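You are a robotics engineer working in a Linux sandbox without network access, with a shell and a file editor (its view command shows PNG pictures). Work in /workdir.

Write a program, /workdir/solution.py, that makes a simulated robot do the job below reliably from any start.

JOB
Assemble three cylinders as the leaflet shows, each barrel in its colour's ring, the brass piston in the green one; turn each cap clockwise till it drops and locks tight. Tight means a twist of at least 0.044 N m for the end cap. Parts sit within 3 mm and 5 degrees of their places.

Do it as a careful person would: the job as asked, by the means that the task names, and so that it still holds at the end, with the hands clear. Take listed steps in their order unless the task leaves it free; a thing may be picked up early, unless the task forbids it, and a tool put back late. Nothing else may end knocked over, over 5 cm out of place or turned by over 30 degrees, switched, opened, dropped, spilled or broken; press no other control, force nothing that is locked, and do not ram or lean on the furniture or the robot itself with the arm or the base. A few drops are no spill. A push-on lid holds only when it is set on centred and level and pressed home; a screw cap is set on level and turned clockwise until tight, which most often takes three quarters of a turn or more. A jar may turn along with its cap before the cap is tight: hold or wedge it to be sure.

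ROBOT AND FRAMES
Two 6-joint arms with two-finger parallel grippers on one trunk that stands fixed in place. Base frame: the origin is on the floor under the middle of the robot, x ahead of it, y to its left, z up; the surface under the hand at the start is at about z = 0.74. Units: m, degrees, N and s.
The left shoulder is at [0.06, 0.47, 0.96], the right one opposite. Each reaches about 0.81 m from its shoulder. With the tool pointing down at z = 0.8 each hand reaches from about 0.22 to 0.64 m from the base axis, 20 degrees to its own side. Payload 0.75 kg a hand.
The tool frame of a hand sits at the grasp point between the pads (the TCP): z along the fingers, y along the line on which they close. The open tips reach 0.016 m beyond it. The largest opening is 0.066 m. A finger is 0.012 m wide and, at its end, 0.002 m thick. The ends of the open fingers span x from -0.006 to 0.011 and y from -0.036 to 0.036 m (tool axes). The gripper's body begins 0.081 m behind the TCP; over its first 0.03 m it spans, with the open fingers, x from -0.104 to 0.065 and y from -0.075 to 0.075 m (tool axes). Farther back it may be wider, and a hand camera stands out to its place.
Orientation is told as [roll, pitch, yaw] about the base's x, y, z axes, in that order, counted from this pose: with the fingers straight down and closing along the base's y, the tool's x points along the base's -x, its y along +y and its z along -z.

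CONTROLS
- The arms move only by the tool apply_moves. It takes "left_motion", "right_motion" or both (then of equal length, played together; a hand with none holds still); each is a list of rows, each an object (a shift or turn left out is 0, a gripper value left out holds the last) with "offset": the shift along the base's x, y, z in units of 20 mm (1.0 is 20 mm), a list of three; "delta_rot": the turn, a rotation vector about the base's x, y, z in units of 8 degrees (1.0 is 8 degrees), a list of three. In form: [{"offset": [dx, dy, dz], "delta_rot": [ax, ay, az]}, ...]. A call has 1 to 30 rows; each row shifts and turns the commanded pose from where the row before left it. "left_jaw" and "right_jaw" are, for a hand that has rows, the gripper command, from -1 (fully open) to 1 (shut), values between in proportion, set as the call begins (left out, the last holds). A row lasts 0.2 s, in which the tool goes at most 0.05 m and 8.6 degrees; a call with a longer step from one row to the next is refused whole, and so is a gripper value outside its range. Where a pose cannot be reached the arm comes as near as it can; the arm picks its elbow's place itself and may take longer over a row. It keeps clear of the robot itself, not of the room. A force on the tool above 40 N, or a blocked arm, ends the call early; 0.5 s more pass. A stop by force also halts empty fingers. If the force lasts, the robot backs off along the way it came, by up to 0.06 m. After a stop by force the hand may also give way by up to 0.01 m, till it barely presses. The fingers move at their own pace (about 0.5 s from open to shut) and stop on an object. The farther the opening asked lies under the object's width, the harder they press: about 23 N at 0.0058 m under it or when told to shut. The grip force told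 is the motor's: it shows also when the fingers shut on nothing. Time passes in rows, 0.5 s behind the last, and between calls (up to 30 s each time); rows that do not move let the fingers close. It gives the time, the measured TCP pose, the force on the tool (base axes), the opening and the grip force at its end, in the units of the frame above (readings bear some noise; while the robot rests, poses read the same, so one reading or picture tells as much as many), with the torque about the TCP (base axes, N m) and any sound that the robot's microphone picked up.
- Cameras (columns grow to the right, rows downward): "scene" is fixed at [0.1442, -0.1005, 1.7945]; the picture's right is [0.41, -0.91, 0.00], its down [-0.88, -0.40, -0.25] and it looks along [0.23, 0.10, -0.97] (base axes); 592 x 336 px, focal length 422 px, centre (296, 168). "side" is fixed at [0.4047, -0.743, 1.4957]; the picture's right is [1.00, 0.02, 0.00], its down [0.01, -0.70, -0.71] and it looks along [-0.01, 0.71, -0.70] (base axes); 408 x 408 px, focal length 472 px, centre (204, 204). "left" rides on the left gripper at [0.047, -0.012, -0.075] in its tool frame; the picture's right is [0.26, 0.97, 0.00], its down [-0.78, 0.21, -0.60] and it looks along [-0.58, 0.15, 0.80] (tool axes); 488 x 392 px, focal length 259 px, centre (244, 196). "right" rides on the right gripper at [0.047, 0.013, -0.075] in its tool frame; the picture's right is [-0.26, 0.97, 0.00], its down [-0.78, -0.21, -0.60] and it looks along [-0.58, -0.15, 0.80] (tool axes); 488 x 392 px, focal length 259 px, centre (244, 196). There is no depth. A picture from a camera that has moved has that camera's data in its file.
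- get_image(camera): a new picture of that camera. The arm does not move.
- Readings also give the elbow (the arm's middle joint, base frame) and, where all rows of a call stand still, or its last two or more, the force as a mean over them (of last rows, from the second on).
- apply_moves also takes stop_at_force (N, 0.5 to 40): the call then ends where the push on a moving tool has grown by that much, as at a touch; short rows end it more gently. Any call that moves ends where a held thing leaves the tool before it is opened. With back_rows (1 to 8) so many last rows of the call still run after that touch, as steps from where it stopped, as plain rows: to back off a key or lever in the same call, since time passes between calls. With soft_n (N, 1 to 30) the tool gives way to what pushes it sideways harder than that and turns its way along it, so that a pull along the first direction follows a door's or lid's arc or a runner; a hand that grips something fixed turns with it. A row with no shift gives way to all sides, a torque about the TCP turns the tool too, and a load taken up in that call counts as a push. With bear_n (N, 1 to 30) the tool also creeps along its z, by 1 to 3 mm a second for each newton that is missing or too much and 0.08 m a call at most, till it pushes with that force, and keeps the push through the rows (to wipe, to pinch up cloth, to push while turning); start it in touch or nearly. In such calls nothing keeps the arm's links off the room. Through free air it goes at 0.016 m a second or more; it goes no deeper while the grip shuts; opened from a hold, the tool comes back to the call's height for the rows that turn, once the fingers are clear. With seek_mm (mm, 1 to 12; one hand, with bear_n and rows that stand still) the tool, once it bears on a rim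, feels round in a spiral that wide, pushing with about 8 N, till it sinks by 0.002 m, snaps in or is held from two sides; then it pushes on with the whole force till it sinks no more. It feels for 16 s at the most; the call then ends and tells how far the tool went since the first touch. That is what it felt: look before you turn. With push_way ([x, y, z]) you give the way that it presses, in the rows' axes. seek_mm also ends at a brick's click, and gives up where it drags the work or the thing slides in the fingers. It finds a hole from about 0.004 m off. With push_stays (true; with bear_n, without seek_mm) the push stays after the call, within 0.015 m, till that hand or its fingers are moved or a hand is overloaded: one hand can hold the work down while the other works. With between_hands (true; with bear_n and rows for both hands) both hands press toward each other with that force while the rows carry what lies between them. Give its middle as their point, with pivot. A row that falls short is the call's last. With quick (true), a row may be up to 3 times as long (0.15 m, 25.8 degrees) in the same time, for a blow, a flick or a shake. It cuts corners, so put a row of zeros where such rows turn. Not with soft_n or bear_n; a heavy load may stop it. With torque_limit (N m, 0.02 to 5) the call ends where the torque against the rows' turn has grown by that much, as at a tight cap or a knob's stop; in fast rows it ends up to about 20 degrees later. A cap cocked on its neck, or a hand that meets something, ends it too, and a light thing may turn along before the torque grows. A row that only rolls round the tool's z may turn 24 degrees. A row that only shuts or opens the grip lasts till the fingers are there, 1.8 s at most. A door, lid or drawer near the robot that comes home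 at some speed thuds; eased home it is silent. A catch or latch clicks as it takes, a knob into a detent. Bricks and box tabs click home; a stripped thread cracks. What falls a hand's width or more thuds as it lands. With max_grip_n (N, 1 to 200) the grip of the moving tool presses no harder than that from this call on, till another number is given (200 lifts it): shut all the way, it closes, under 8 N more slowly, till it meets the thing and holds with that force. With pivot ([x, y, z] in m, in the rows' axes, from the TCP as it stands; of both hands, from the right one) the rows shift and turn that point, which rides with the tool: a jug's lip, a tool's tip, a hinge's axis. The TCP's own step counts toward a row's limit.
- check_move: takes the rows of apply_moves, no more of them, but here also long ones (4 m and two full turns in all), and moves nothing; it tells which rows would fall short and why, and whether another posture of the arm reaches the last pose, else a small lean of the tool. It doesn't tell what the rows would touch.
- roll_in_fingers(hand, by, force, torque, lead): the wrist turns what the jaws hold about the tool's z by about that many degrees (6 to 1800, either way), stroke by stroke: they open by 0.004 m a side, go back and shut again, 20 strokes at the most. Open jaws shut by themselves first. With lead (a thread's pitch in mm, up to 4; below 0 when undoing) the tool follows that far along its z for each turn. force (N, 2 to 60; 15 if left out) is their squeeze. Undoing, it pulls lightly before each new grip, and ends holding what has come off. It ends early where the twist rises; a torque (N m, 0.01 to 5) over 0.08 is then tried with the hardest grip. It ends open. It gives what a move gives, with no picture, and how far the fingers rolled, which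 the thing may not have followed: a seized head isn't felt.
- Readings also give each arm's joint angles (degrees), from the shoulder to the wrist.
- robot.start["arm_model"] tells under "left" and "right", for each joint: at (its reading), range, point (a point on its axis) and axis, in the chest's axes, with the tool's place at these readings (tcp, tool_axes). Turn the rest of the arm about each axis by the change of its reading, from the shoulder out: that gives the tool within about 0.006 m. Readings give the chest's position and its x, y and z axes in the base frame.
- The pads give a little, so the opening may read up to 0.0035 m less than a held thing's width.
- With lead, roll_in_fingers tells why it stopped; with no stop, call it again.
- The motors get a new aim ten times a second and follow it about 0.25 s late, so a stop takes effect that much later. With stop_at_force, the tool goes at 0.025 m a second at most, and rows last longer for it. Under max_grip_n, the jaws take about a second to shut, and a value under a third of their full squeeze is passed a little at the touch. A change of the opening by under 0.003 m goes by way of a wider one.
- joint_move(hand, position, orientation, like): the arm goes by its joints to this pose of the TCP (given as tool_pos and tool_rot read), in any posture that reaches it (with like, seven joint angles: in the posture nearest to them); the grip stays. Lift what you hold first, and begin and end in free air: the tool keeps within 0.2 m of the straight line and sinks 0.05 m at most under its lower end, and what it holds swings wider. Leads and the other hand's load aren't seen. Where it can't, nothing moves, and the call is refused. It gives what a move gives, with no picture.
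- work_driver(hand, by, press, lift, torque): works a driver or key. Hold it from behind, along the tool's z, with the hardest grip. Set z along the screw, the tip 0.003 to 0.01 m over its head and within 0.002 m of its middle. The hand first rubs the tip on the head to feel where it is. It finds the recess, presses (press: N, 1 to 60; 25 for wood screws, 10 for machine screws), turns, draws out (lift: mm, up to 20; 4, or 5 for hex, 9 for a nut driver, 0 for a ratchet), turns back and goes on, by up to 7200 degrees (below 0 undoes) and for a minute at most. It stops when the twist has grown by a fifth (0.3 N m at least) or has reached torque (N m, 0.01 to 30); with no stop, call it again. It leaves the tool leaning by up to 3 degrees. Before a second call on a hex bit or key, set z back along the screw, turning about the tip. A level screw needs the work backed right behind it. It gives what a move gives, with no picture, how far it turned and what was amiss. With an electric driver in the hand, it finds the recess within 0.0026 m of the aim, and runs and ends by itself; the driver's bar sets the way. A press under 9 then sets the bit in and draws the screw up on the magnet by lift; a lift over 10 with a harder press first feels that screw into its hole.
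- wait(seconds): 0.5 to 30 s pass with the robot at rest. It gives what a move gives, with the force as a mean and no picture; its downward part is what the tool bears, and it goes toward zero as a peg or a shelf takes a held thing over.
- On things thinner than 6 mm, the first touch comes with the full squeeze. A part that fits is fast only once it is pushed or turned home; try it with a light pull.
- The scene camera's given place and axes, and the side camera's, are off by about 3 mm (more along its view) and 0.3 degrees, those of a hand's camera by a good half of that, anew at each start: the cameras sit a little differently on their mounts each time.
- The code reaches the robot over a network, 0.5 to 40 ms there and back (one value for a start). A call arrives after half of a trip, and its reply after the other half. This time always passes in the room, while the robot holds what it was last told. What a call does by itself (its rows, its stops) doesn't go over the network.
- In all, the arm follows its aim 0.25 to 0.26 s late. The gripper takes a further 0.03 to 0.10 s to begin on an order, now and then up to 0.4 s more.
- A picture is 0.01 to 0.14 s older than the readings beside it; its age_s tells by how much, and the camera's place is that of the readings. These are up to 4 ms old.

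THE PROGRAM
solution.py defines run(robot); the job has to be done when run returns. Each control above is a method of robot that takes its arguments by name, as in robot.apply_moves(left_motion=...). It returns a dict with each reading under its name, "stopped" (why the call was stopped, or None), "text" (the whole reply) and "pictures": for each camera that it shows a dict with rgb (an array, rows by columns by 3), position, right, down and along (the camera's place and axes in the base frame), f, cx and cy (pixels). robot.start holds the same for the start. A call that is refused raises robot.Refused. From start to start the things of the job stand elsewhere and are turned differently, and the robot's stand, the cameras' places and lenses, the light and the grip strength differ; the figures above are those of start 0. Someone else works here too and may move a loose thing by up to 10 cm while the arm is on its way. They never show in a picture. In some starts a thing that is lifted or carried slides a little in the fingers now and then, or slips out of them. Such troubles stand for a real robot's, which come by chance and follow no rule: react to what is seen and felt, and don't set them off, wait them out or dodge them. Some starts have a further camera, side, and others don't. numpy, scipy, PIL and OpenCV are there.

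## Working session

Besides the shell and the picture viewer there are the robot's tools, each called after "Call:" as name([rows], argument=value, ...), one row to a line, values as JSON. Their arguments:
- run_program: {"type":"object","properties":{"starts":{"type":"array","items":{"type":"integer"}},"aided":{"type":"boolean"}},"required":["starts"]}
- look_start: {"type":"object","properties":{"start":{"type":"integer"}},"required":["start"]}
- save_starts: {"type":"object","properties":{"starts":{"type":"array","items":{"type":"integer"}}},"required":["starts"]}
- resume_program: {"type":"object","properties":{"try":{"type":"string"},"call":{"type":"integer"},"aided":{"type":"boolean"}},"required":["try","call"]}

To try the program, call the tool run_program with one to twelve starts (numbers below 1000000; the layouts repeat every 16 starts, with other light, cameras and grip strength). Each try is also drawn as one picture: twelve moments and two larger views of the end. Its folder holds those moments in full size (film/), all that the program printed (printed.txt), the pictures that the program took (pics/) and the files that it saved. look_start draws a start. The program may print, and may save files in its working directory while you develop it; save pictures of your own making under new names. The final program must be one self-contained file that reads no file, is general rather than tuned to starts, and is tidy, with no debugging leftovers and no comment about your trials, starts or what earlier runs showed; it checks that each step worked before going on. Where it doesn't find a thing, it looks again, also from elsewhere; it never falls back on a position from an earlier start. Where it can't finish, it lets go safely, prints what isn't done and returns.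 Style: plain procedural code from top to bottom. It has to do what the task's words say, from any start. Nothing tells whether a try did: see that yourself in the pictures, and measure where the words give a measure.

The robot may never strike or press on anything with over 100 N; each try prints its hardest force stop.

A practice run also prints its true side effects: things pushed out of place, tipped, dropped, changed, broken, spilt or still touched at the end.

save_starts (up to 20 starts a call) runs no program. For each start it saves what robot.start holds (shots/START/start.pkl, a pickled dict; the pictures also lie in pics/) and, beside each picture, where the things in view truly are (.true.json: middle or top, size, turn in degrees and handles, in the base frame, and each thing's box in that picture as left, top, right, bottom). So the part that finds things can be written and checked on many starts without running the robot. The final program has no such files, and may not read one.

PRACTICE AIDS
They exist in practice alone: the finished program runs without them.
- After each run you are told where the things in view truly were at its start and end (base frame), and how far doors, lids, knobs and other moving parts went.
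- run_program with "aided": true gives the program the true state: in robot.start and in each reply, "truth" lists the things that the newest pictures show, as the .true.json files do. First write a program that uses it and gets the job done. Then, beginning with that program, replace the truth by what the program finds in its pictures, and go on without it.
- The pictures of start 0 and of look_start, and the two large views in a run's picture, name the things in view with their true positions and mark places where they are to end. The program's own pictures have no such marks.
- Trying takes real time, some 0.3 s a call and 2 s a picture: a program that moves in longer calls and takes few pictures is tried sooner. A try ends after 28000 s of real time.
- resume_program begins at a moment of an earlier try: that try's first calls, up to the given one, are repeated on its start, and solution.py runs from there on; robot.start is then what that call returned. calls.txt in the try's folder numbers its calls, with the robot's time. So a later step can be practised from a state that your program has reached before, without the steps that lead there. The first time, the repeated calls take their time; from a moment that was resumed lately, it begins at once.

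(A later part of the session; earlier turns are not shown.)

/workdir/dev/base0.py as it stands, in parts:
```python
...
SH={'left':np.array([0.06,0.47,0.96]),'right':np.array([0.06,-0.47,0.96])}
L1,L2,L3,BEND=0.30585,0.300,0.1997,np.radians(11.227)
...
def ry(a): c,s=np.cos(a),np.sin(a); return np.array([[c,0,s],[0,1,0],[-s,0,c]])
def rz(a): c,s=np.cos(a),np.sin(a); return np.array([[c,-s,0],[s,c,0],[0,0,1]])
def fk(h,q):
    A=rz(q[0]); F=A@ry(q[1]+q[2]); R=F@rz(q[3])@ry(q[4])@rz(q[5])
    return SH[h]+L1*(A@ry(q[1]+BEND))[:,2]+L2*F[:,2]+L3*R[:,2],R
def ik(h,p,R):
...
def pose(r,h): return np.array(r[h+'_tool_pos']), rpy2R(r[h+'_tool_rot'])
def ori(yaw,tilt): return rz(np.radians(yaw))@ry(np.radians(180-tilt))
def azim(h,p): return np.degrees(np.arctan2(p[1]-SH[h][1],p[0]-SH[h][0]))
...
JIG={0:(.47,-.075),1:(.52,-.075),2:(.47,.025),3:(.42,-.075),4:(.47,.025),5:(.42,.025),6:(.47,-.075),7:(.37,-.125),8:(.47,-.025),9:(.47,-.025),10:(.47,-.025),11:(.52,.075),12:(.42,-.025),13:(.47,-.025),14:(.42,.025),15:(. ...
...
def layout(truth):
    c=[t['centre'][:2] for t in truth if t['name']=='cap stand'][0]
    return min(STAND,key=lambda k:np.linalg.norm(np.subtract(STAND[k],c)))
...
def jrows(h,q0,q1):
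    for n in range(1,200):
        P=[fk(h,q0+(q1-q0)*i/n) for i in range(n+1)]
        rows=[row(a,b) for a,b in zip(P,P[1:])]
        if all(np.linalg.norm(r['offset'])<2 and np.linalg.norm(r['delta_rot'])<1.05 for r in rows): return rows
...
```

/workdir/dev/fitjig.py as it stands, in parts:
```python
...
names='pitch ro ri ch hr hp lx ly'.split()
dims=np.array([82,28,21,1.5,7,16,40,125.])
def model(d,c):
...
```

View /workdir/v/a.png

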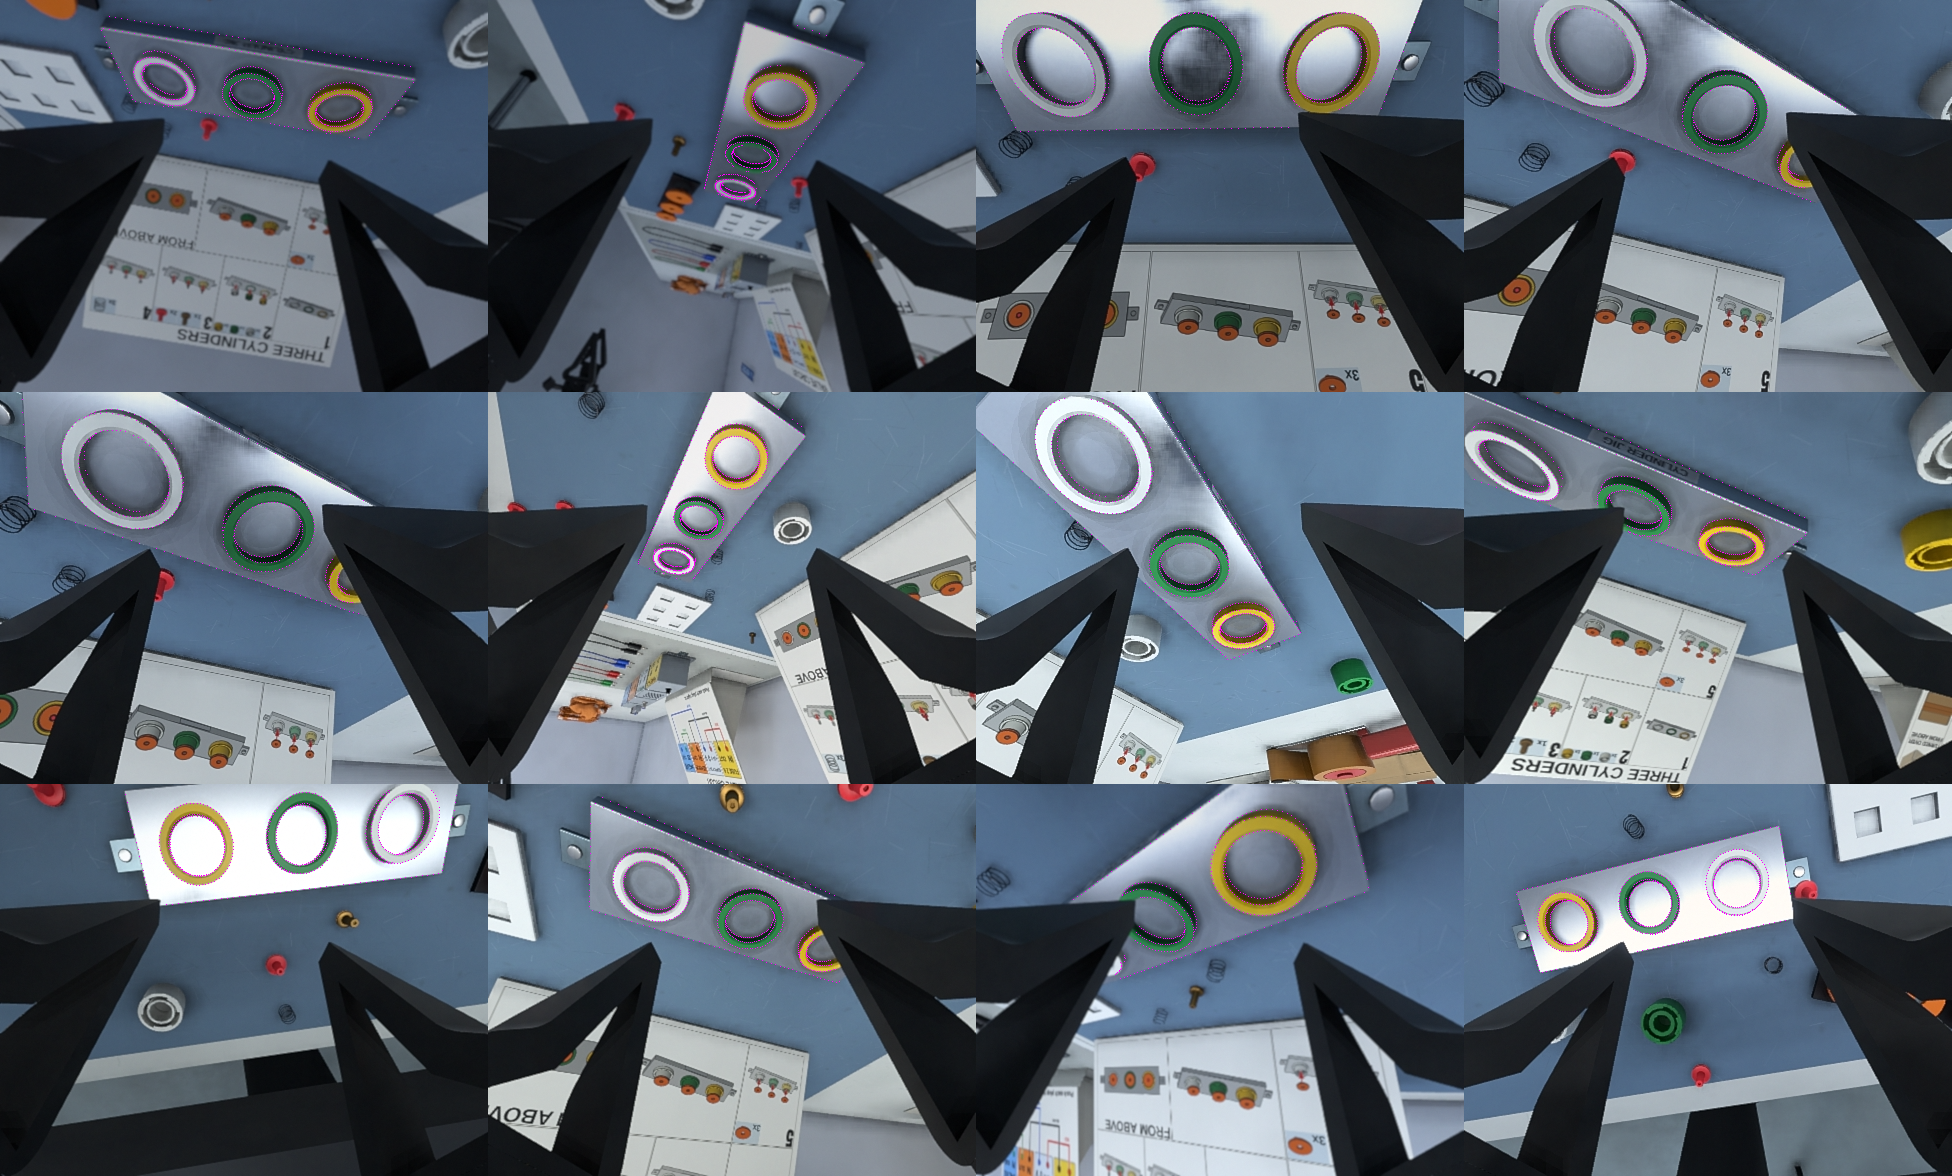

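```bash
cd /workdir/dev; sed -i 's/dims=np.array(\[82,28,21,1.5,7,16,40,125.\])/dims=np.array([81,27.2,20.7,1.4,7.8,15,40,126.])/' fitjig.py; python3 fitjig.py | tail -1; cat > t4.py <<'E'
from vis0 import *
np.set_printoptions(precision=2,suppress=True,linewidth=220)
V,dims=pickle.load(open('jigviews.pkl','rb'))
def jac(h,q):
    p,R=fk(h,q); J=np.zeros((6,6))
    for j in range(6):
        p2,R2=fk(h,q+1e-6*np.eye(6)[j]); J[:3,j]=(p2-p)*1e6; J[3:,j]=Rot.from_matrix(R2@R.T).as_rotvec()*1e6
    return J
U=np.array([1000]*3+[57.3]*3)
for s in(0,3,5,9):
  for h in SH:
    W=[v for v in V if v['s']==s and v['h']==h][:37]
    X=np.array([v['x'] for v in W])
    A=[];M=[]
    for v in W:
        p,R=pose(v['l']['r'],h); q=ik(h,p,R); J=jac(h,q); Z=np.zeros((3,3))
        M.append((v['cam']['pos']-p)@R)
        w=p-L3*R[:,2]
        A.append(np.hstack([J[:,:5],np.block([[R,Z],[Z,R]]),np.eye(6)[:,:3],J[:,1:5]*-J[2,1:5]]))
    A=np.array(A); wt=np.array([1000]*3+[300]*3)
    print(s,h,'mean',X.mean(0)*U,'sd',X.std(0)*U,'mount',np.median(M,0)*1000,np.std(M,0)*1000)
    for n in(11,14,18):
        B=(A[:,:,:n]*wt[:,None]).reshape(-1,n); c=np.linalg.lstsq(B,(X*wt).ravel(),rcond=None)[0]
        r=X-A[:,:,:n]@c
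        print('   ',n,'res',r.std(0)*U,'dq',c[:5]*57.3,'t',c[5:8]*1000,'r',c[8:11]*57.3,'base',c[11:14]*1000,c[14:]*57.3)
E
python3 t4.py
```

```text
{'pitch': np.float64(81.0), 'ro': np.float64(27.22), 'ri': np.float64(20.69), 'ch': np.float64(1.34), 'hr': np.float64(7.77), 'hp': np.float64(14.23), 'lx': np.float64(39.93), 'ly': np.float64(126.0)} [0.13 0.16 0.27 0.34]
0 left mean [-0.14 10.8   5.72 -0.86  2.92  2.75] sd [1.61 0.98 1.34 0.23 0.28 0.35] mount [ 47.88 -12.23 -76.38] [0.51 0.64 0.22]
    11 res [0.97 0.65 1.38 0.22 0.16 0.16] dq [ 1.29 -0.89  0.72 -2.36  1.03] t [ 3.66 -0.8  -2.76] r [ 0.44  0.31 -1.05] base [] []
    14 res [0.6  0.62 1.36 0.14 0.13 0.13] dq [ 0.45 -0.74  0.3  -2.3   1.29] t [ 3.01 -1.8  -3.89] r [ 0.27  0.31 -1.86] base [ 6.68  6.48 -2.12] []
    18 res [0.55 0.49 1.12 0.16 0.12 0.14] dq [ 0.53  0.27  0.97 -2.3   1.18] t [ 2.78 -1.76 -3.09] r [ 0.29  0.2  -1.78] base [ 5.95  6.24 -0.11] [-1.53 -2.06  2.96  1.74]
0 right mean [-1.03  6.42  1.43  1.34  0.24 -2.81] sd [1.81 2.08 0.79 0.46 0.34 0.22] mount [ 47.05  12.26 -75.8 ] [0.34 0.34 0.17]
    11 res [0.82 0.59 0.59 0.11 0.18 0.07] dq [ 0.23  0.12 -0.23  0.79 -0.66] t [-1.07  2.65 -1.16] r [-0.06  0.02  2.88] base [] []
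    14 res [0.4  0.52 0.49 0.1  0.17 0.08] dq [-0.11 -0.42  0.58  0.82 -0.91] t [-1.21  2.29 -0.17] r [-0.04  0.02  2.55] base [-0.43  4.06  0.31] []
    18 res [0.4  0.51 0.45 0.11 0.15 0.06] dq [-0.1  -0.63  1.13  0.8  -0.93] t [-1.26  2.29  0.84] r [-0.05  0.05  2.55] base [-0.47  4.06  0.98] [ 0.33 -1.81  2.27  2.94]
3 left mean [-0.56  6.34  0.69  2.1  -2.4  -3.26] sd [1.82 1.48 1.8  0.25 0.24 0.56] mount [ 46.12 -12.59 -75.76] [0.73 0.6  0.32]
    11 res [0.84 0.66 0.62 0.11 0.15 0.12] dq [-0.61 -0.64  0.98  3.05  0.19] t [ 1.04  0.54 -0.56] r [ 0.04 -0.06  1.78] base [] []
    14 res [0.48 0.36 0.48 0.11 0.14 0.07] dq [-0.81  0.03 -0.15  3.07  0.57] t [ 0.8   0.37 -2.15] r [ 0.02 -0.01  1.57] base [-0.11  3.94 -1.16] []
    18 res [0.49 0.33 0.47 0.09 0.12 0.07] dq [-0.8  -0.41  0.52  3.06  0.55] t [ 0.69  0.4  -1.71] r [ 0.02 -0.04  1.57] base [ 0.12  3.47 -1.47] [ 0.46 -1.54  2.91  1.19]
3 right mean [ 2.54  2.03 -0.48 -2.55 -0.59  2.58] sd [2.25 1.89 1.61 0.32 0.41 0.56] mount [ 47.17  12.49 -75.85] [0.28 0.38 0.16]
    11 res [1.39 1.29 1.23 0.15 0.2  0.15] dq [ 0.56  1.59 -2.23 -2.1   2.21] t [-0.34  1.42 -2.15] r [-0.13  0.11 -1.34] base [] []
    14 res [0.58 0.58 0.5  0.13 0.18 0.1 ] dq [ 0.67 -0.01  0.12 -2.11  1.54] t [-1.08  1.3  -0.4 ] r [-0.16  0.09 -1.2 ] base [ 5.77  6.07 -0.01] []
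    18 res [0.58 0.59 0.51 0.13 0.17 0.1 ] dq [ 0.68 -0.44  0.52 -2.12  1.57] t [-1.1   1.3  -0.39] r [-0.16  0.1  -1.19] base [ 6.25  6.52 -0.7 ] [ 0.51 -0.83  1.49 -0.23]
5 left mean [-2.93  5.62  5.76 -3.12  1.36  3.14] sd [2.57 1.65 2.11 0.32 0.58 0.49] mount [ 46.42 -12.27 -75.82] [0.88 0.7  0.29]
    11 res [1.88 2.25 1.83 0.16 0.3  0.35] dq [ 1.09 -2.21  2.89 -3.05 -2.19] t [ 1.71  0.62 -0.9 ] r [ 0.07 -0.08 -1.08] base [] []
    14 res [0.82 0.87 1.07 0.18 0.29 0.22] dq [ 0.74 -0.14 -0.26 -3.03 -1.27] t [ 1.26 -0.41 -1.86] r [ 0.04 -0.02 -1.41] base [-4.42 10.86  1.08] []
    18 res [0.82 0.89 1.   0.19 0.27 0.21] dq [ 0.73 -0.04  0.38 -3.03 -1.32] t [ 1.17 -0.37 -0.75] r [ 0.03 -0.03 -1.4 ] base [-4.62 11.12  2.3 ] [-0.1  -2.35  2.35  4.22]
5 right mean [ 1.1   1.61  2.83 -1.27 -0.87  3.52] sd [1.32 2.27 1.06 0.53 0.44 0.26] mount [ 47.27  12.66 -75.91] [0.28 0.33 0.22]
    11 res [1.07 1.36 0.94 0.19 0.26 0.22] dq [ 0.28  1.11 -1.66 -0.85  0.99] t [ 2.68 -0.82 -4.84] r [ 0.11  0.03 -3.14] base [] []
    14 res [0.83 0.77 0.78 0.17 0.24 0.2 ] dq [ 0.13  0.01  0.13 -0.83  0.38] t [ 2.49 -0.98 -2.78] r [ 0.12  0.02 -3.3 ] base [1.73 4.98 1.14] []
    18 res [0.84 0.79 0.78 0.17 0.21 0.19] dq [ 0.13  0.16  0.12 -0.83  0.25] t [ 2.48 -0.97 -1.04] r [ 0.1   0.07 -3.29] base [1.47 4.53 3.18] [-0.15 -0.12  2.45  3.65]
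9 left mean [-1.08  8.44  3.79 -2.85  2.59  5.26] sd [1.85 1.79 2.34 0.61 0.57 0.48] mount [ 46.93 -11.82 -75.84] [0.77 0.62 0.28]
    11 res [1.77 1.44 1.41 0.23 0.27 0.33] dq [ 1.29 -1.82  2.47 -3.12 -1.07] t [ 1.44  0.19 -0.04] r [ 0.19  0.16 -3.38] base [] []
    14 res [0.81 0.8  1.26 0.23 0.27 0.22] dq [ 1.17 -0.4   0.08 -3.15 -0.28] t [ 1.75  0.25 -1.5 ] r [ 0.18  0.23 -3.42] base [-3.62  6.27 -0.67] []
    18 res [0.79 0.84 1.2  0.24 0.22 0.2 ] dq [ 1.19  0.97 -0.7  -3.11 -0.4 ] t [1.64 0.29 0.45] r [ 0.22  0.21 -3.41] base [-4.72  7.19  3.18] [-1.79  1.6   3.07  1.03]
9 right mean [-0.37  3.82  1.68 -0.49  0.01  0.53] sd [1.   0.93 0.88 0.21 0.31 0.29] mount [ 47.28  12.66 -75.88] [0.2  0.27 0.17]
    11 res [1.11 0.83 0.75 0.23 0.26 0.22] dq [ 0.4   0.75 -1.34 -0.26  0.87] t [ 0.64 -0.24 -1.94] r [-0.08  0.19 -0.1 ] base [] []
    14 res [0.98 0.68 0.7  0.2  0.26 0.22] dq [ 0.04  0.13 -0.48 -0.23  0.64] t [ 0.8  -0.39 -1.62] r [-0.09  0.19 -0.45] base [-0.6   4.53 -0.93] []
    18 res [1.01 0.7  0.69 0.19 0.24 0.21] dq [ 0.06  0.03 -0.46 -0.26  0.51] t [ 0.82 -0.36 -0.2 ] r [-0.14  0.19 -0.42] base [-0.79  4.25  0.65] [ 0.22 -0.09  1.69  3.91]
```

```bash
cd /workdir/dev; cat > t5.py <<'E'
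exec(open('t4.py').read().split('for s in(0,3,5,9)')[0])
h='right'
W=[v for v in V if v['s']==0 and v['h']==h][36:]
q0=W[0]['l']['q']
x0=np.mean([v['x'] for v in W],0)
for v in W:
    p,R=pose(v['l']['r'],h); q=ik(h,p,R)
    print(np.degrees(v['l']['q']-q0),(v['x']-x0)*U,np.degrees(np.linalg.solve(jac(h,q),v['x']-x0)),v['l']['im']['age_s'])
E
python3 t5.py
```

```text
Traceback (most recent call last):
  File "/workdir/dev/t5.py", line 8, in <module>
    print(np.degrees(v['l']['q']-q0),(v['x']-x0)*U,np.degrees(np.linalg.solve(jac(h,q),v['x']-x0)),v['l']['im']['age_s'])
                                                                                                   ~~~~~~~~~~~~^^^^^^^^^
TypeError: 'NoneType' object is not subscriptable
```

```bash
cd /workdir/dev; sed -i "s/,v\['l'\]\['im'\]\['age_s'\]//" t5.py; python3 t5.py | sed 's/  */ /g' | head -46
```

```text
[0. 0. 0. 0. 0. 0.] [ 0.1 -0.17 0.21 0.07 -0.03 -0.04] [-0.03 -0.07 0.09 0.04 -0.08 -0.02]
[3. 0. 0. 0. 0. 0.] [-0.19 0.02 0.12 0.02 0.13 -0. ] [-0.02 0.02 -0.07 0.12 0.13 -0.07]
[1.5 0. 0. 0. 0. 0. ] [-0.17 0.33 0.15 0.03 0.09 0.02] [ 0.01 0.04 -0.1 0.1 0.11 -0.05]
[0. 0. 0. 0. 0. 0.] [ 0.01 -0.12 0.27 0.01 -0.02 0.02] [-0.01 -0.05 0.04 -0. -0. -0.04]
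[-1.5 0. 0. 0. 0. 0. ] [ 0.1 -0.23 0.12 0.08 -0.03 0.03] [-0.04 -0.07 0.11 0.06 -0.12 -0.11]
[-3. 0. 0. 0. 0. 0.] [ 0.3 0.17 -0.02 0.12 -0.04 0.15] [-0.04 0. 0.01 0.1 -0.11 -0.24]
[-1.5 0. 0. 0. 0. 0. ] [ 0.42 -0.5 0.19 0.1 0.02 0.04] [-0.11 -0.04 0.05 0.13 -0.05 -0.21]
[0. 0. 0. 0. 0. 0.] [-0.11 0.05 0.13 0.01 -0.01 0.02] [ 0.01 -0.03 0.03 0. -0.02 -0.02]
[1.5 0. 0. 0. 0. 0. ] [ 0.03 0.13 0.13 0.03 0.05 -0. ] [-0.01 0.02 -0.07 0.07 0.07 -0.04]
[0. 3. 0. 0. 0. 0.] [-0.21 0.32 0.08 -0.07 -0.03 -0.02] [ 0.07 0.02 -0.05 -0.1 0.06 0.14]
[0. 1.5 0. 0. 0. 0. ] [-0.16 -0.02 -0.36 -0.1 0. -0.05] [ 0.04 0.05 -0.03 -0.09 0.04 0.13]
[0. 0. 0. 0. 0. 0.] [-0.04 0.27 0.03 -0.04 -0.01 -0.03] [ 0.04 0.03 -0.07 -0.05 0.05 0.1 ]
[ 0. -1.5 0. 0. 0. 0. ] [-0.45 -0.27 -0.71 -0.13 0.1 -0.02] [ 0.02 0.06 0.02 -0.05 0.08 0.07]
[ 0. -3. 0. 0. 0. 0.] [-0.04 -0.09 0.66 0.07 0.05 0.06] [-0.04 -0.08 0.01 0.11 0.06 -0.14]
[ 0. -1.5 0. 0. 0. 0. ] [0.11 0.07 0.39 0.13 0. 0.06] [-0.05 -0.06 0.04 0.14 -0.06 -0.16]
[0. 0. 0. 0. 0. 0.] [-0.1 -0.13 0.19 0.01 -0.01 0.05] [-0.01 -0.06 0.07 0.01 -0.02 -0.06]
[0. 1.5 0. 0. 0. 0. ] [-0.03 -0.12 -0.22 -0.06 0.03 -0.03] [ 0. 0.04 -0.03 -0.03 0.05 0.05]
[0. 0. 3. 0. 0. 0.] [ 0.17 0.07 -0.28 -0.07 -0.14 -0.03] [ 0.05 0.02 0.02 -0.18 -0.11 0.16]
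[0. 0. 1.5 0. 0. 0. ] [-0.12 0.01 -0.34 -0.06 -0.14 -0.03] [ 0.07 -0.02 0.12 -0.17 -0.16 0.17]
[0. 0. 0. 0. 0. 0.] [-0.04 0.03 -0.2 -0.05 -0.03 -0.03] [ 0.03 0.02 -0. -0.08 -0.01 0.09]
[ 0. 0. -1.5 0. 0. 0. ] [ 0.12 -0.14 0.12 0.04 0.05 0.02] [-0.05 -0. -0.02 0.08 0.04 -0.1 ]
[ 0. 0. -3. 0. 0. 0.] [ 0.1 -0.05 0.26 0.06 0.05 0.01] [-0.04 -0.01 -0.03 0.1 0.05 -0.09]
[ 0. 0. -1.5 0. 0. 0. ] [0.15 0.12 0.22 0.08 0.02 0.03] [-0.03 -0.01 -0.03 0.09 -0. -0.09]
[0. 0. 0. 0. 0. 0.] [ 0.23 0.11 0.06 -0.01 0.03 -0.01] [-0.01 0.06 -0.13 0.01 0.1 -0. ]
[0. 0. 1.5 0. 0. 0. ] [ 0.04 0.2 -0.32 -0.04 -0.09 -0.03] [ 0.05 0.03 0.01 -0.12 -0.09 0.13]
[0. 0. 0. 3. 0. 0.] [-0.27 -0.06 -0.11 -0.14 0.04 -0.04] [ 0.05 0.04 -0.06 -0.11 0.13 0.15]
[0. 0. 0. 1.5 0. 0. ] [ 0.22 0.12 0.07 -0.05 0.08 -0.04] [-0.01 0.09 -0.2 0.01 0.2 0.03]
[0. 0. 0. 0. 0. 0.] [-0.1 0.07 0.02 -0.04 0.01 -0.03] [ 0.02 0.01 -0.03 -0.03 0.04 0.07]
[ 0. 0. 0. -1.5 0. 0. ] [ 0.12 -0.09 -0.21 0.06 -0.02 0.01] [-0.03 -0.01 0.06 0.04 -0.11 -0.06]
[ 0. 0. 0. -3. 0. 0.] [-0.33 -0.12 -0.37 0.13 -0.06 0.01] [-0.01 -0.11 0.3 0.07 -0.32 -0.05]
[ 0. 0. 0. -1.5 0. 0. ] [ 0.01 -0.08 -0.14 0.06 -0.06 0.01] [-0.01 -0.05 0.13 0. -0.16 -0.02]
[0. 0. 0. 0. 0. 0.] [ 0.01 0.02 -0.04 -0.03 -0.01 0. ] [ 0.01 0.01 -0.02 -0.03 0.02 0.02]
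[0. 0. 0. 1.5 0. 0. ] [ 0.15 -0.24 -0.12 -0.08 0. 0. ] [-0.01 0.03 -0.04 -0.06 0.06 0.02]
[0. 0. 0. 0. 3. 0.] [-0.32 0.2 -0.2 -0.08 -0.09 -0.07] [ 0.09 -0.02 0.07 -0.15 -0.08 0.23]
[0. 0. 0. 0. 1.5 0. ] [-0.23 -0.19 0.02 -0.07 -0.02 -0.02] [ 0.03 -0.04 0.06 -0.08 0. 0.09]
[0. 0. 0. 0. 0. 0.] [ 0.03 -0.03 -0.17 -0.01 -0.01 -0.01] [ 0. 0.02 0. -0.02 -0.02 0.02]
[ 0. 0. 0. 0. -1.5 0. ] [ 0.12 0.07 -0.12 0.03 0. -0.01] [-0.01 0.02 -0.02 0.03 -0.03 -0.02]
[ 0. 0. 0. 0. -3. 0.] [0.03 0.18 0.15 0.11 0.06 0.03] [-0.03 -0. -0.02 0.15 -0. -0.13]
[ 0. 0. 0. 0. -1.5 0. ] [-0.17 0.12 0.21 0.03 0.03 -0.01] [ 0.01 -0.02 0. 0.04 0.03 0. ]
[0. 0. 0. 0. 0. 0.] [ 0.09 0.08 -0.11 0.01 -0.02 0. ] [ 0. 0.02 -0.01 -0.01 -0.03 0. ]
[0. 0. 0. 0. 1.5 0. ] [ 0.02 -0.14 -0.01 -0.05 -0.04 -0.02] [ 0.01 -0.01 0.02 -0.07 -0.01 0.06]
[0. 0. 0. 0. 0. 3.] [ 0.1 0.02 0.06 -0.04 0.02 0. ] [ 0. 0.04 -0.08 -0.02 0.09 0.01]
[0. 0. 0. 0. 0. 1.5] [ 0.09 -0. 0.07 -0.02 0.06 -0.01] [-0.02 0.04 -0.09 0.03 0.11 -0.02]
[0. 0. 0. 0. 0. 0.] [ 0.02 0.13 -0.08 -0.02 0.01 -0.02] [ 0.01 0.04 -0.06 -0.02 0.04 0.04]
[ 0. 0. 0. 0. 0. -1.5] [-0.05 -0.05 0.05 0.02 -0.05 0.02] [ 0.01 -0.05 0.09 -0.02 -0.09 -0.01]
[ 0. 0. 0. 0. 0. -3.] [-0.17 -0.14 -0.02 -0.02 0. -0.05] [ 0.01 -0.03 0.07 -0.02 -0.02 0.07]
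```

```bash
cd /workdir; cat >> dev/base0.py <<'E'
def jac(h,q):
    p,R=fk(h,q); A=rz(q[0]); F=A@ry(q[1]+q[2]); G=F@rz(q[3])
    e=SH[h]+L1*(A@ry(q[1]+BEND))[:,2]; w=e+L2*F[:,2]
    ax=np.array([[0,0,1],A[:,1],A[:,1],F[:,2],G[:,1],R[:,2]]); at=np.array([SH[h],SH[h],e,w,w,w])
    return np.vstack([np.cross(ax,p-at).T,ax.T]),e,np.cross(ax,e-at).T*[1,1,0,0,0,0]
def joints(r,h):
    p,R=pose(r,h); q=ik(h,p,R); J,e,Je=jac(h,q)
    a=np.radians(np.array(r[h+'_joint angles'])[[0,1,3,4,5,6]])*([1]*6 if h=='right' else [-1,1,1,-1,1,-1])
    W=np.array([1e4]*3+[573]*3)[:,None]
    return q+np.linalg.lstsq(np.vstack([J*W,Je*1e4,np.eye(6)*573]),np.r_[np.zeros(6),(r[h+'_elbow']-e)*1e4,(a-q)*573],rcond=None)[0]
E
cat dev/base0.py > solution.py; cat >> solution.py <<'E'
def run(robot):
    np.set_printoptions(precision=2,suppress=True,linewidth=200)
    r=robot.start; L=layout(r['truth']); jig=np.array(JIG[L]+(0.76,))
    cmd={h:ik(h,*pose(r,h)) for h in SH}
    h='right'
    def show(tag,r):
        p,R=pose(r,h); pc,Rc=fk(h,cmd[h]); q=joints(r,h); J,e,_=jac(h,q)
        print(tag,'pos',(p-p0)@B*1000,'dq',np.degrees(q-cmd[h]),'tau',J.T@np.r_[r[h+'_force'],r[h+'_torque']],r[h+'_joint angles'],(r[h+'_elbow']-e)*1000,r['stopped'] or '')
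    def path(qs,h='right',extra=0,**k):
        rows=[]
        for q in qs: rows+=jrows(h,cmd[h],q); cmd[h]=q
        rows+=[{}]*extra
        for i in range(0,len(rows),30): r=robot.apply_moves(**{h+'_motion':rows[i:i+30]},**k)
        return r
    path([ik('left',np.array([0.3,0.5,1.0]),ori(0,0))],'left')
    p0=jig+[0,0,0.08]; R0=ori(azim(h,p0),20); q0=ik(h,p0,R0); B=rz(q0[0])
    show('go',path([q0]))
    d=np.radians([1,1.5,-2,1.5,1.5,1.5])
    for i in range(8): show('rep',path([q0-d*k for k in(1,2,2,1.5,1,.5,0)],extra=3))
    for i in range(6): show('slow',path([q0-d*k for k in(1,2,2,1.5,1,.8,.6,.4,.3,.2,.1,0)],extra=3))
    for i in range(8): show('dith',path([q0-d*k for k in np.linspace(1,0,14)*(-1)**np.arange(14)],extra=3))
    e=np.radians([0.02,0,0,0,0,0])
    for i in range(10): show('twitch',path([q0+e,q0],extra=6))
    for a in (0.3,.4,.5,.6,.7,.8,.9,1,-.1,-.2,-.3,-.4,-.5,-.6):
        show('pulse%.1f'%a,path([q0+e*50*a,q0],extra=2))
    show('creep',path([q0+e*50*0.2],extra=2))
    for i in range(4): t=time.time(); show('wait',robot.wait(seconds=5)); print(time.time()-t)
E
```

```text
(no output)
```

Call:
run_program(starts=[0], aided=true)

```text
start 0: the program ran to its end; ended at 141 s after 53 calls; force stops 0; side effects: none; picture: runs/006_start0/film.png
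truly, at the start (base frame, m): wide-bore barrel middle [0.414, 0.263, 0.752], turned 66.0 degrees; large piston middle [0.331, -0.089, 0.751], turned -131.0 degrees; coil spring middle [0.522, -0.215, 0.748], turned 28.0 degrees; narrow-bore barrel middle [0.373, 0.155, 0.752], turned 6.0 degrees; small piston middle [0.389, -0.115, 0.751], turned -68.0 degrees; coil spring middle [0.65, -0.359, 0.748], turned 99.0 degrees; wide-bore barrel middle [0.388, 0.06, 0.752], turned 67.0 degrees; large piston middle [0.544, -0.128, 0.751], turned 85.0 degrees; coil spring middle [0.563, -0.186, 0.748], turned -47.0 degrees; end cap middle [0.398, -0.223, 0.764], turned -102.0 degrees; end cap middle [0.386, -0.28, 0.764], turned -67.0 degrees; end cap middle [0.374, -0.337, 0.764], turned -32.0 degrees; red tape gun middle [0.459, 0.419, 0.769], turned 10.0 degrees; cap stand middle [0.386, -0.28, 0.752], turned -102.0 degrees
truly, at the end (base frame, m): wide-bore barrel middle [0.414, 0.263, 0.752], turned 66.0 degrees; large piston middle [0.331, -0.089, 0.751], turned -131.0 degrees; coil spring middle [0.522, -0.215, 0.748], turned 28.0 degrees; narrow-bore barrel middle [0.373, 0.155, 0.752], turned 6.0 degrees; small piston middle [0.389, -0.115, 0.751], turned -68.0 degrees; coil spring middle [0.65, -0.359, 0.748], turned 99.0 degrees; wide-bore barrel middle [0.388, 0.06, 0.752], turned 67.0 degrees; large piston middle [0.544, -0.128, 0.751], turned 85.0 degrees; coil spring middle [0.563, -0.186, 0.748], turned -47.0 degrees; end cap middle [0.398, -0.223, 0.764], turned -102.0 degrees; end cap middle [0.386, -0.28, 0.764], turned -67.0 degrees; end cap middle [0.374, -0.337, 0.764], turned -32.0 degrees; cap stand middle [0.386, -0.28, 0.752], turned -102.0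 degrees; leaflet middle [0.735, -0.088, 0.873], turned -92.0 degrees; small parts tray middle [0.52, -0.325, 0.744], turned -90.0 degrees; red tape gun middle [0.459, 0.419, 0.769], turned 10.0 degrees
truly, parts that move: brown carton back bottom flap turns from 90 (shut) to 0 (open) degrees: 0 at the start, 0 to 0 on the way, 0 at the end; brown carton right wall turns from 90 (shut) to 0 (open) degrees: 2 at the start, 2 to 2 on the way, 2 at the end; brown carton back wall turns from 90 (shut) to 0 (open) degrees: 178 at the start, 178 to 178 on the way, 178 at the end
] dq [ 0.12 -0.25  1.79  1.18 -0.57 -1.5 ] tau [-0.55  0.77  0.8  -0.1   0.35  0.04] [43.7, 38.0, 0.0, 79.5, 2.1, 43.9, -2.0] [-1.56  1.03  0.49] 
pulse0.9 pos [-6.78  3.2  -7.1 ] dq [ 0.09 -0.26  1.74  1.3  -0.67 -1.37] tau [-0.17  0.22  0.37 -0.04  0.18 -0.  ] [43.7, 38.0, 0.0, 79.5, 2.3, 43.7, -1.9] [-1.61  1.17  0.42] 
pulse1.0 pos [-6.13  2.43 -6.9 ] dq [-0.22  0.13  1.03  1.97 -0.06 -1.85] tau [0.26 0.64 0.53 0.06 0.14 0.03] [43.6, 38.0, 0.0, 79.5, 2.2, 43.5, -2.0] [0.83 1.49 0.73] 
pulse-0.1 pos [-6.06  2.36 -6.9 ] dq [-0.22  0.14  1.03  1.96 -0.08 -1.85] tau [0.14 0.08 0.25 0.03 0.13 0.  ] [43.6, 38.0, 0.0, 79.5, 2.2, 43.5, -2.0] [0.82 1.5  0.74] 
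pulse-0.2 pos [-6.12  1.87 -7.1 ] dq [-0.26  0.15  1.02  1.94 -0.04 -1.91] tau [ 0.24  0.18  0.21  0.05  0.11 -0.03] [43.6, 38.0, 0.0, 79.4, 2.3, 43.6, -2.1] [0.66 1.57 0.81] 
pulse-0.3 pos [-6.12  1.87 -7.1 ] dq [-0.26  0.15  1.02  1.94 -0.04 -1.91] tau [ 0.23 -0.15 -0.28  0.05 -0.14 -0.02] [43.6, 38.0, 0.0, 79.4, 2.3, 43.6, -2.1] [0.66 1.57 0.81] 
pulse-0.4 pos [-6.95  1.   -7.1 ] dq [-0.36 -0.23  1.66  1.99 -0.49 -1.93] tau [ 0.7   0.18  0.38  0.12  0.2  -0.04] [43.5, 38.0, 0.0, 79.4, 2.3, 43.8, -2.1] [-0.75  0.08  0.27] 
pulse-0.5 pos [-6.38  0.59 -7.  ] dq [-0.36 -0.23  1.69  1.81 -0.71 -1.86] tau [ 0.18 -0.52 -0.62  0.08 -0.29  0.03] [43.5, 38.0, 0.0, 79.5, 2.1, 43.6, -2.0] [-0.74  0.08  0.26] 
pulse-0.6 pos [-7.14  0.08 -7.2 ] dq [-0.38 -0.23  1.67  1.68 -0.45 -1.63] tau [ 0.13  0.59  0.24 -0.   -0.03 -0.02] [43.4, 38.0, 0.0, 79.4, 2.0, 43.8, -1.8] [-0.8   0.14  0.26] 
creep pos [-7.09  1.14 -7.3 ] dq [-0.51 -0.12  1.51  1.8  -0.29 -1.68] tau [-0.49 -0.42 -0.86 -0.15 -0.48 -0.04] [43.6, 37.9, 0.0, 79.5, 2.0, 43.8, -1.8] [-0.08  0.39  0.48] 
wait pos [-7.31  1.49 -7.3 ] dq [-0.49 -0.13  1.51  1.85 -0.24 -1.69] tau [ 0.09  0.01 -0.31  0.03 -0.21  0.  ] [43.6, 37.9, 0.0, 79.5, 2.0, 43.8, -1.8] [-0.01  0.35  0.45] 
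1.4223532676696777
wait pos [-7.53  1.84 -7.3 ] dq [-0.42  0.01  1.25  1.72  0.11 -1.66] tau [ 0.05  0.46  0.   -0.02 -0.11 -0.04] [43.6, 37.9, 0.0, 79.5, 1.9, 43.8, -1.8] [-0.28  0.3  -0.36] 
1.3947033882141113
wait pos [-7.54  2.12 -7.2 ] dq [-0.4   0.01  1.25  1.74  0.11 -1.6 ] tau [ 0.39 -0.12 -0.24  0.1  -0.11  0.01] [43.7, 37.9, 0.0, 79.6, 1.9, 43.8, -1.7] [-0.2   0.25 -0.39] 
1.2480628490447998
wait pos [-7.61  2.33 -7.1 ] dq [-0.39 -0.    1.24  1.77  0.15 -1.61] tau [-0.45 -0.09 -0.31 -0.11 -0.2  -0.01] [43.7, 37.9, 0.0, 79.6, 1.9, 43.8, -1.7] [-0.15  0.23 -0.42] 
1.5361244678497314
```

```bash
cd /workdir; cat runs/006_start0/printed.txt | sed 's/  */ /g'
```

```text
go pos [-4.25 0.2 5.2 ] dq [-0.41 -0.82 0.34 1.74 1.14 -1.5 ] tau [-0.11 -0.43 -0.34 -0.02 -0.06 0.02] [43.5, 36.9, 0.0, 78.9, 1.8, 44.6, -1.6] [ 0.42 0.66 -0.2 ] 
rep pos [-8.01 -2.98 -1.7 ] dq [-0.38 -0.86 1.81 0.64 -0.18 -1.64] tau [ 0.3 -0.11 1.1 -0.02 0.79 -0.09] [43.2, 37.0, 0.0, 80.1, 1.7, 43.5, -2.2] [-1.69 1.28 -0.77] 
rep pos [-7.38 -2.61 -2.5 ] dq [-0.97 -0.75 1.75 2.68 -0.23 -3.05] tau [-0.38 0.13 1.12 -0.2 0.7 -0.08] [43.2, 37.3, 0.0, 79.8, 2.0, 43.7, -2.7] [-0.2 -1.97 -1.22] 
rep pos [-7.1 -2.18 -2.4 ] dq [-0.58 -0.94 2.04 1.59 -0.59 -1.93] tau [-0.22 -0.36 0.91 -0.04 0.73 -0.01] [43.2, 37.3, 0.0, 79.6, 2.0, 43.9, -2.2] [-0.72 0.54 0.91] 
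rep pos [-7.3 -2.82 -2.9 ] dq [-0.59 -0.94 2.16 1.4 -0.73 -1.97] tau [ 0.32 0.27 1.36 0.01 0.83 -0.06] [43.2, 37.3, 0.0, 79.8, 1.9, 43.8, -2.2] [-0.76 0.59 0.9 ] 
rep pos [-7.14 -4.09 -2.9 ] dq [-0.77 -0.38 1.13 1.54 0.39 -2. ] tau [-0.37 -0.12 1.26 -0.18 0.88 -0.05] [43.1, 37.4, 0.0, 79.6, 1.9, 43.9, -2.2] [-1.7 -0.64 -2.25] 
rep pos [-7.08 -3.17 -3.2 ] dq [-0.83 -0.43 1.35 2. 0.01 -2.49] tau [-0.14 0.42 1.53 -0.15 0.91 -0.07] [43.2, 37.3, 0.0, 79.9, 1.8, 43.4, -2.4] [-1.14 -1.56 -2.64] 
rep pos [-6.95 -2.6 -2.9 ] dq [-1.1 -0.67 1.61 3.02 -0.08 -3.08] tau [-0.36 0.23 1.13 -0.2 0.69 -0.07] [43.2, 37.5, 0.0, 79.4, 1.8, 44.2, -2.5] [ 0.84 -2.4 -0.2 ] 
rep pos [-6.81 -2.74 -3.1 ] dq [-0.78 -0.66 1.64 1.91 -0.21 -2.09] tau [-0.1 0.27 1.49 -0.13 0.92 -0.07] [43.3, 37.5, 0.0, 79.4, 1.5, 44.1, -1.9] [-0.1 -1.16 -0.06] 
slow pos [-6.08 -3.72 -3.7 ] dq [-0.75 -0.65 1.81 1.58 -0.7 -2.16] tau [ 0.06 0.41 1.4 -0.05 0.82 -0.05] [43.1, 37.6, 0.0, 79.4, 1.7, 43.7, -2.2] [-1.96 -1.55 -1.23] 
slow pos [-6.73 -3.38 -3.1 ] dq [-1.11 -0.59 1.57 2.89 -0.19 -2.8 ] tau [ 0.18 0.25 1.04 0.03 0.68 -0.02] [43.1, 37.5, 0.0, 79.5, 2.1, 43.8, -2.4] [-1.69 -3.65 -2.98] 
slow pos [-5.74 -3.22 -4.1 ] dq [-0.85 -0.14 0.93 2.08 0.22 -2.19] tau [-0.39 0.37 1.41 -0.17 0.83 -0.05] [43.1, 37.7, 0.0, 79.2, 1.9, 44.0, -2.1] [ 0.07 -0.38 -0.49] 
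slow pos [-6.86 -3.95 -3.3 ] dq [-0.92 -0.57 1.62 2.06 -0.32 -2.46] tau [-0.06 0.43 0.84 -0.07 0.47 -0.05] [43.0, 37.4, 0.0, 79.8, 1.9, 43.5, -2.4] [ 0.2 -0.16 -0.12] 
slow pos [-6.57 -4.08 -3.5 ] dq [-0.92 -0.55 1.62 2.04 -0.4 -2.6 ] tau [-0. 0.06 0.94 -0.05 0.64 -0.05] [43.0, 37.5, 0.0, 79.7, 1.9, 43.5, -2.6] [ 0.11 -0.19 -0.02] 
slow pos [-5.52 -3.43 -4.5 ] dq [-0.86 0.17 0.45 2.07 0.66 -1.99] tau [-0.09 0.18 0.96 -0.04 0.6 -0. ] [43.1, 37.8, 0.0, 79.2, 2.0, 43.9, -2.0] [-0.07 -0.2 -1.41] 
dith pos [-6.33 -1.96 -7.5 ] dq [-0.52 0.34 0.69 1.42 0.41 -1.64] tau [ 0.15 0.71 1.07 -0.03 0.53 -0.06] [43.3, 38.1, 0.0, 79.2, 1.9, 43.9, -1.9] [0.98 2.18 1.07] 
dith pos [-4.3 -0.72 -6.3 ] dq [-0.47 0.35 0.53 1.74 0.09 -1.89] tau [-0.14 0.11 -0.32 -0.05 -0.24 -0.01] [43.4, 38.1, 0.0, 79.0, 2.1, 43.6, -2.1] [1.07 2.02 1.11] 
dith pos [-7.19 -1.27 -8.5 ] dq [-0.51 0.32 0.94 1.66 0.24 -1.77] tau [-0.06 0.23 0.45 -0.01 0.25 0.01] [43.3, 38.1, 0.0, 79.5, 2.1, 43.6, -2.0] [1.05 2.18 1. ] 
dith pos [-5.23 0.04 -7.5 ] dq [-0.53 0.25 0.94 2.2 -0.22 -1.99] tau [-0.01 -0.07 -0.13 0.03 -0.09 0.02] [43.4, 38.1, 0.0, 79.3, 2.2, 43.5, -2.0] [1.26 1.23 1.11] 
dith pos [-5.59 0.25 -7.2 ] dq [-0.58 0.18 0.97 2.36 -0.06 -2.16] tau [ 0.08 0.8 0.32 0.05 -0.03 0.02] [43.5, 38.1, 0.0, 79.2, 2.0, 43.8, -2.0] [-0.09 -1.04 -0.79] 
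dith pos [-6.72 0.09 -8.9 ] dq [-0.59 0.17 1.36 2.34 -0.4 -2.21] tau [ 0.15 -0.59 -0.14 0.05 0.07 0. ] [43.5, 38.1, 0.0, 79.6, 2.0, 43.4, -2.0] [-0.08 -1. -0.84] 
dith pos [-6.87 0.37 -7.7 ] dq [-0.59 0.15 1.08 2.43 0.12 -2.38] tau [-0.21 0.25 0.24 -0.02 0.07 0.05] [43.5, 38.1, 0.0, 79.3, 2.1, 43.8, -2.2] [-0.05 -0.97 -0.89] 
dith pos [-7.64 -0. -8.8 ] dq [-0.58 0.15 1.31 2.25 -0.04 -2.07] tau [ 0.07 -0.04 0.22 -0.03 0.13 -0.05] [43.5, 38.1, 0.0, 79.6, 1.9, 43.7, -1.9] [-0.02 -0.98 -0.91] 
twitch pos [-7.5 0.14 -8.6 ] dq [-0.25 0. 1.53 1.28 -0.32 -1.57] tau [-0.11 0.46 0.33 -0.05 0.08 -0.04] [43.5, 38.1, 0.0, 79.5, 1.9, 43.7, -1.9] [-0.23 1.42 0.89] 
twitch pos [-7.29 0.22 -8.4 ] dq [-0.25 -0. 1.5 1.29 -0.33 -1.57] tau [ 0.3 0.05 0.29 0.04 0.17 -0.03] [43.5, 38.0, 0.0, 79.5, 1.9, 43.7, -1.9] [-0.21 1.41 0.88] 
twitch pos [-7.08 0.43 -8.2 ] dq [-0.24 -0. 1.46 1.32 -0.33 -1.57] tau [ 0.12 0.29 0.15 -0.03 -0.01 -0.05] [43.5, 38.0, 0.0, 79.5, 1.9, 43.7, -1.9] [-0.18 1.38 0.88] 
twitch pos [-6.94 0.44 -8.1 ] dq [-0.24 -0.01 1.47 1.32 -0.39 -1.57] tau [ 0.1 -0. -0.58 0.06 -0.39 0.04] [43.5, 38.0, 0.0, 79.5, 1.9, 43.6, -1.9] [-0.16 1.39 0.86] 
twitch pos [-7.08 0.43 -8.1 ] dq [-0.24 -0.02 1.49 1.32 -0.38 -1.57] tau [ 0.17 0.07 -0.55 0.02 -0.41 -0.03] [43.5, 38.0, 0.0, 79.6, 1.9, 43.6, -1.9] [-0.14 1.41 0.82] 
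twitch pos [-7.01 0.51 -8. ] dq [-0.45 0.16 1.16 1.99 -0.01 -1.91] tau [-0.18 -0.54 -0.37 -0.07 -0.1 -0.02] [43.5, 38.0, 0.0, 79.6, 1.9, 43.6, -1.9] [1.72 1.4 1.34] 
twitch pos [-7.01 0.51 -8. ] dq [-0.45 0.17 1.14 1.99 0.01 -1.91] tau [-0.13 0.1 -0.06 -0.05 -0.08 -0.02] [43.5, 38.0, 0.0, 79.5, 1.9, 43.6, -1.9] [1.71 1.39 1.36] 
twitch pos [-7.01 0.51 -7.9 ] dq [-0.45 0.16 1.13 1.99 0.03 -1.91] tau [-0.13 0.38 0.21 -0.01 0.03 0.01] [43.5, 38.0, 0.0, 79.5, 1.9, 43.6, -1.9] [1.72 1.4 1.35] 
twitch pos [-6.87 0.51 -7.8 ] dq [-0.45 0.16 1.11 1.99 0.02 -1.91] tau [ 0.5 0.37 0.26 0.11 0.08 -0.02] [43.5, 38.0, 0.0, 79.5, 1.9, 43.6, -1.9] [1.72 1.39 1.35] 
twitch pos [-6.87 0.51 -7.7 ] dq [-0.45 0.16 1.1 1.99 0.04 -1.91] tau [-0.31 0.6 0.69 -0.12 0.28 -0.03] [43.5, 38.0, 0.0, 79.5, 1.9, 43.6, -1.9] [1.73 1.4 1.34] 
pulse0.3 pos [-6.94 0.58 -7.7 ] dq [-0.44 0.16 1.1 2.01 0.06 -1.87] tau [ 0.41 -0.11 -0.52 0.13 -0.32 0.02] [43.5, 38.0, 0.0, 79.5, 1.9, 43.6, -1.8] [1.74 1.4 1.33] 
pulse0.4 pos [-6.89 1.36 -7.8 ] dq [-0.33 0.13 1.17 1.88 -0.04 -1.67] tau [-0.13 -0.25 0.06 0.02 0.1 0.04] [43.6, 38.0, 0.0, 79.5, 1.8, 43.6, -1.7] [0.93 0.82 0.62] 
pulse0.5 pos [-6.89 1.5 -7.7 ] dq [-0.31 0.13 1.15 1.86 -0.02 -1.6 ] tau [-0.03 0.29 0.28 -0.02 0.11 0.02] [43.6, 38.0, 0.0, 79.5, 1.8, 43.6, -1.6] [0.99 0.78 0.61] 
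pulse0.6 pos [-6.12 2.01 -7. ] dq [-0.33 0.12 1.07 2.16 -0.1 -2.07] tau [-0.17 -0.04 -0.6 -0.01 -0.38 0. ] [43.6, 38.0, 0.0, 79.5, 2.1, 43.5, -2.1] [0.96 0.85 0.57] 
pulse0.7 pos [-7.49 3.18 -7.8 ] dq [ 0.11 -0.25 1.8 1.18 -0.56 -1.55] tau [ 0.17 0.55 1.07 0.01 0.54 -0. ] [43.7, 38.0, 0.0, 79.5, 2.1, 43.9, -2.1] [-1.59 1.07 0.49] 
pulse0.8 pos [-7.35 3.33 -7.7 ] dq [ 0.12 -0.25 1.79 1.18 -0.57 -1.5 ] tau [-0.55 0.77 0.8 -0.1 0.35 0.04] [43.7, 38.0, 0.0, 79.5, 2.1, 43.9, -2.0] [-1.56 1.03 0.49] 
pulse0.9 pos [-6.78 3.2 -7.1 ] dq [ 0.09 -0.26 1.74 1.3 -0.67 -1.37] tau [-0.17 0.22 0.37 -0.04 0.18 -0. ] [43.7, 38.0, 0.0, 79.5, 2.3, 43.7, -1.9] [-1.61 1.17 0.42] 
pulse1.0 pos [-6.13 2.43 -6.9 ] dq [-0.22 0.13 1.03 1.97 -0.06 -1.85] tau [0.26 0.64 0.53 0.06 0.14 0.03] [43.6, 38.0, 0.0, 79.5, 2.2, 43.5, -2.0] [0.83 1.49 0.73] 
pulse-0.1 pos [-6.06 2.36 -6.9 ] dq [-0.22 0.14 1.03 1.96 -0.08 -1.85] tau [0.14 0.08 0.25 0.03 0.13 0. ] [43.6, 38.0, 0.0, 79.5, 2.2, 43.5, -2.0] [0.82 1.5 0.74] 
pulse-0.2 pos [-6.12 1.87 -7.1 ] dq [-0.26 0.15 1.02 1.94 -0.04 -1.91] tau [ 0.24 0.18 0.21 0.05 0.11 -0.03] [43.6, 38.0, 0.0, 79.4, 2.3, 43.6, -2.1] [0.66 1.57 0.81] 
pulse-0.3 pos [-6.12 1.87 -7.1 ] dq [-0.26 0.15 1.02 1.94 -0.04 -1.91] tau [ 0.23 -0.15 -0.28 0.05 -0.14 -0.02] [43.6, 38.0, 0.0, 79.4, 2.3, 43.6, -2.1] [0.66 1.57 0.81] 
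pulse-0.4 pos [-6.95 1. -7.1 ] dq [-0.36 -0.23 1.66 1.99 -0.49 -1.93] tau [ 0.7 0.18 0.38 0.12 0.2 -0.04] [43.5, 38.0, 0.0, 79.4, 2.3, 43.8, -2.1] [-0.75 0.08 0.27] 
pulse-0.5 pos [-6.38 0.59 -7. ] dq [-0.36 -0.23 1.69 1.81 -0.71 -1.86] tau [ 0.18 -0.52 -0.62 0.08 -0.29 0.03] [43.5, 38.0, 0.0, 79.5, 2.1, 43.6, -2.0] [-0.74 0.08 0.26] 
pulse-0.6 pos [-7.14 0.08 -7.2 ] dq [-0.38 -0.23 1.67 1.68 -0.45 -1.63] tau [ 0.13 0.59 0.24 -0. -0.03 -0.02] [43.4, 38.0, 0.0, 79.4, 2.0, 43.8, -1.8] [-0.8 0.14 0.26] 
creep pos [-7.09 1.14 -7.3 ] dq [-0.51 -0.12 1.51 1.8 -0.29 -1.68] tau [-0.49 -0.42 -0.86 -0.15 -0.48 -0.04] [43.6, 37.9, 0.0, 79.5, 2.0, 43.8, -1.8] [-0.08 0.39 0.48] 
wait pos [-7.31 1.49 -7.3 ] dq [-0.49 -0.13 1.51 1.85 -0.24 -1.69] tau [ 0.09 0.01 -0.31 0.03 -0.21 0. ] [43.6, 37.9, 0.0, 79.5, 2.0, 43.8, -1.8] [-0.01 0.35 0.45] 
1.4223532676696777
wait pos [-7.53 1.84 -7.3 ] dq [-0.42 0.01 1.25 1.72 0.11 -1.66] tau [ 0.05 0.46 0. -0.02 -0.11 -0.04] [43.6, 37.9, 0.0, 79.5, 1.9, 43.8, -1.8] [-0.28 0.3 -0.36] 
1.3947033882141113
wait pos [-7.54 2.12 -7.2 ] dq [-0.4 0.01 1.25 1.74 0.11 -1.6 ] tau [ 0.39 -0.12 -0.24 0.1 -0.11 0.01] [43.7, 37.9, 0.0, 79.6, 1.9, 43.8, -1.7] [-0.2 0.25 -0.39] 
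1.2480628490447998
wait pos [-7.61 2.33 -7.1 ] dq [-0.39 -0. 1.24 1.77 0.15 -1.61] tau [-0.45 -0.09 -0.31 -0.11 -0.2 -0.01] [43.7, 37.9, 0.0, 79.6, 1.9, 43.8, -1.7] [-0.15 0.23 -0.42] 
1.5361244678497314
```

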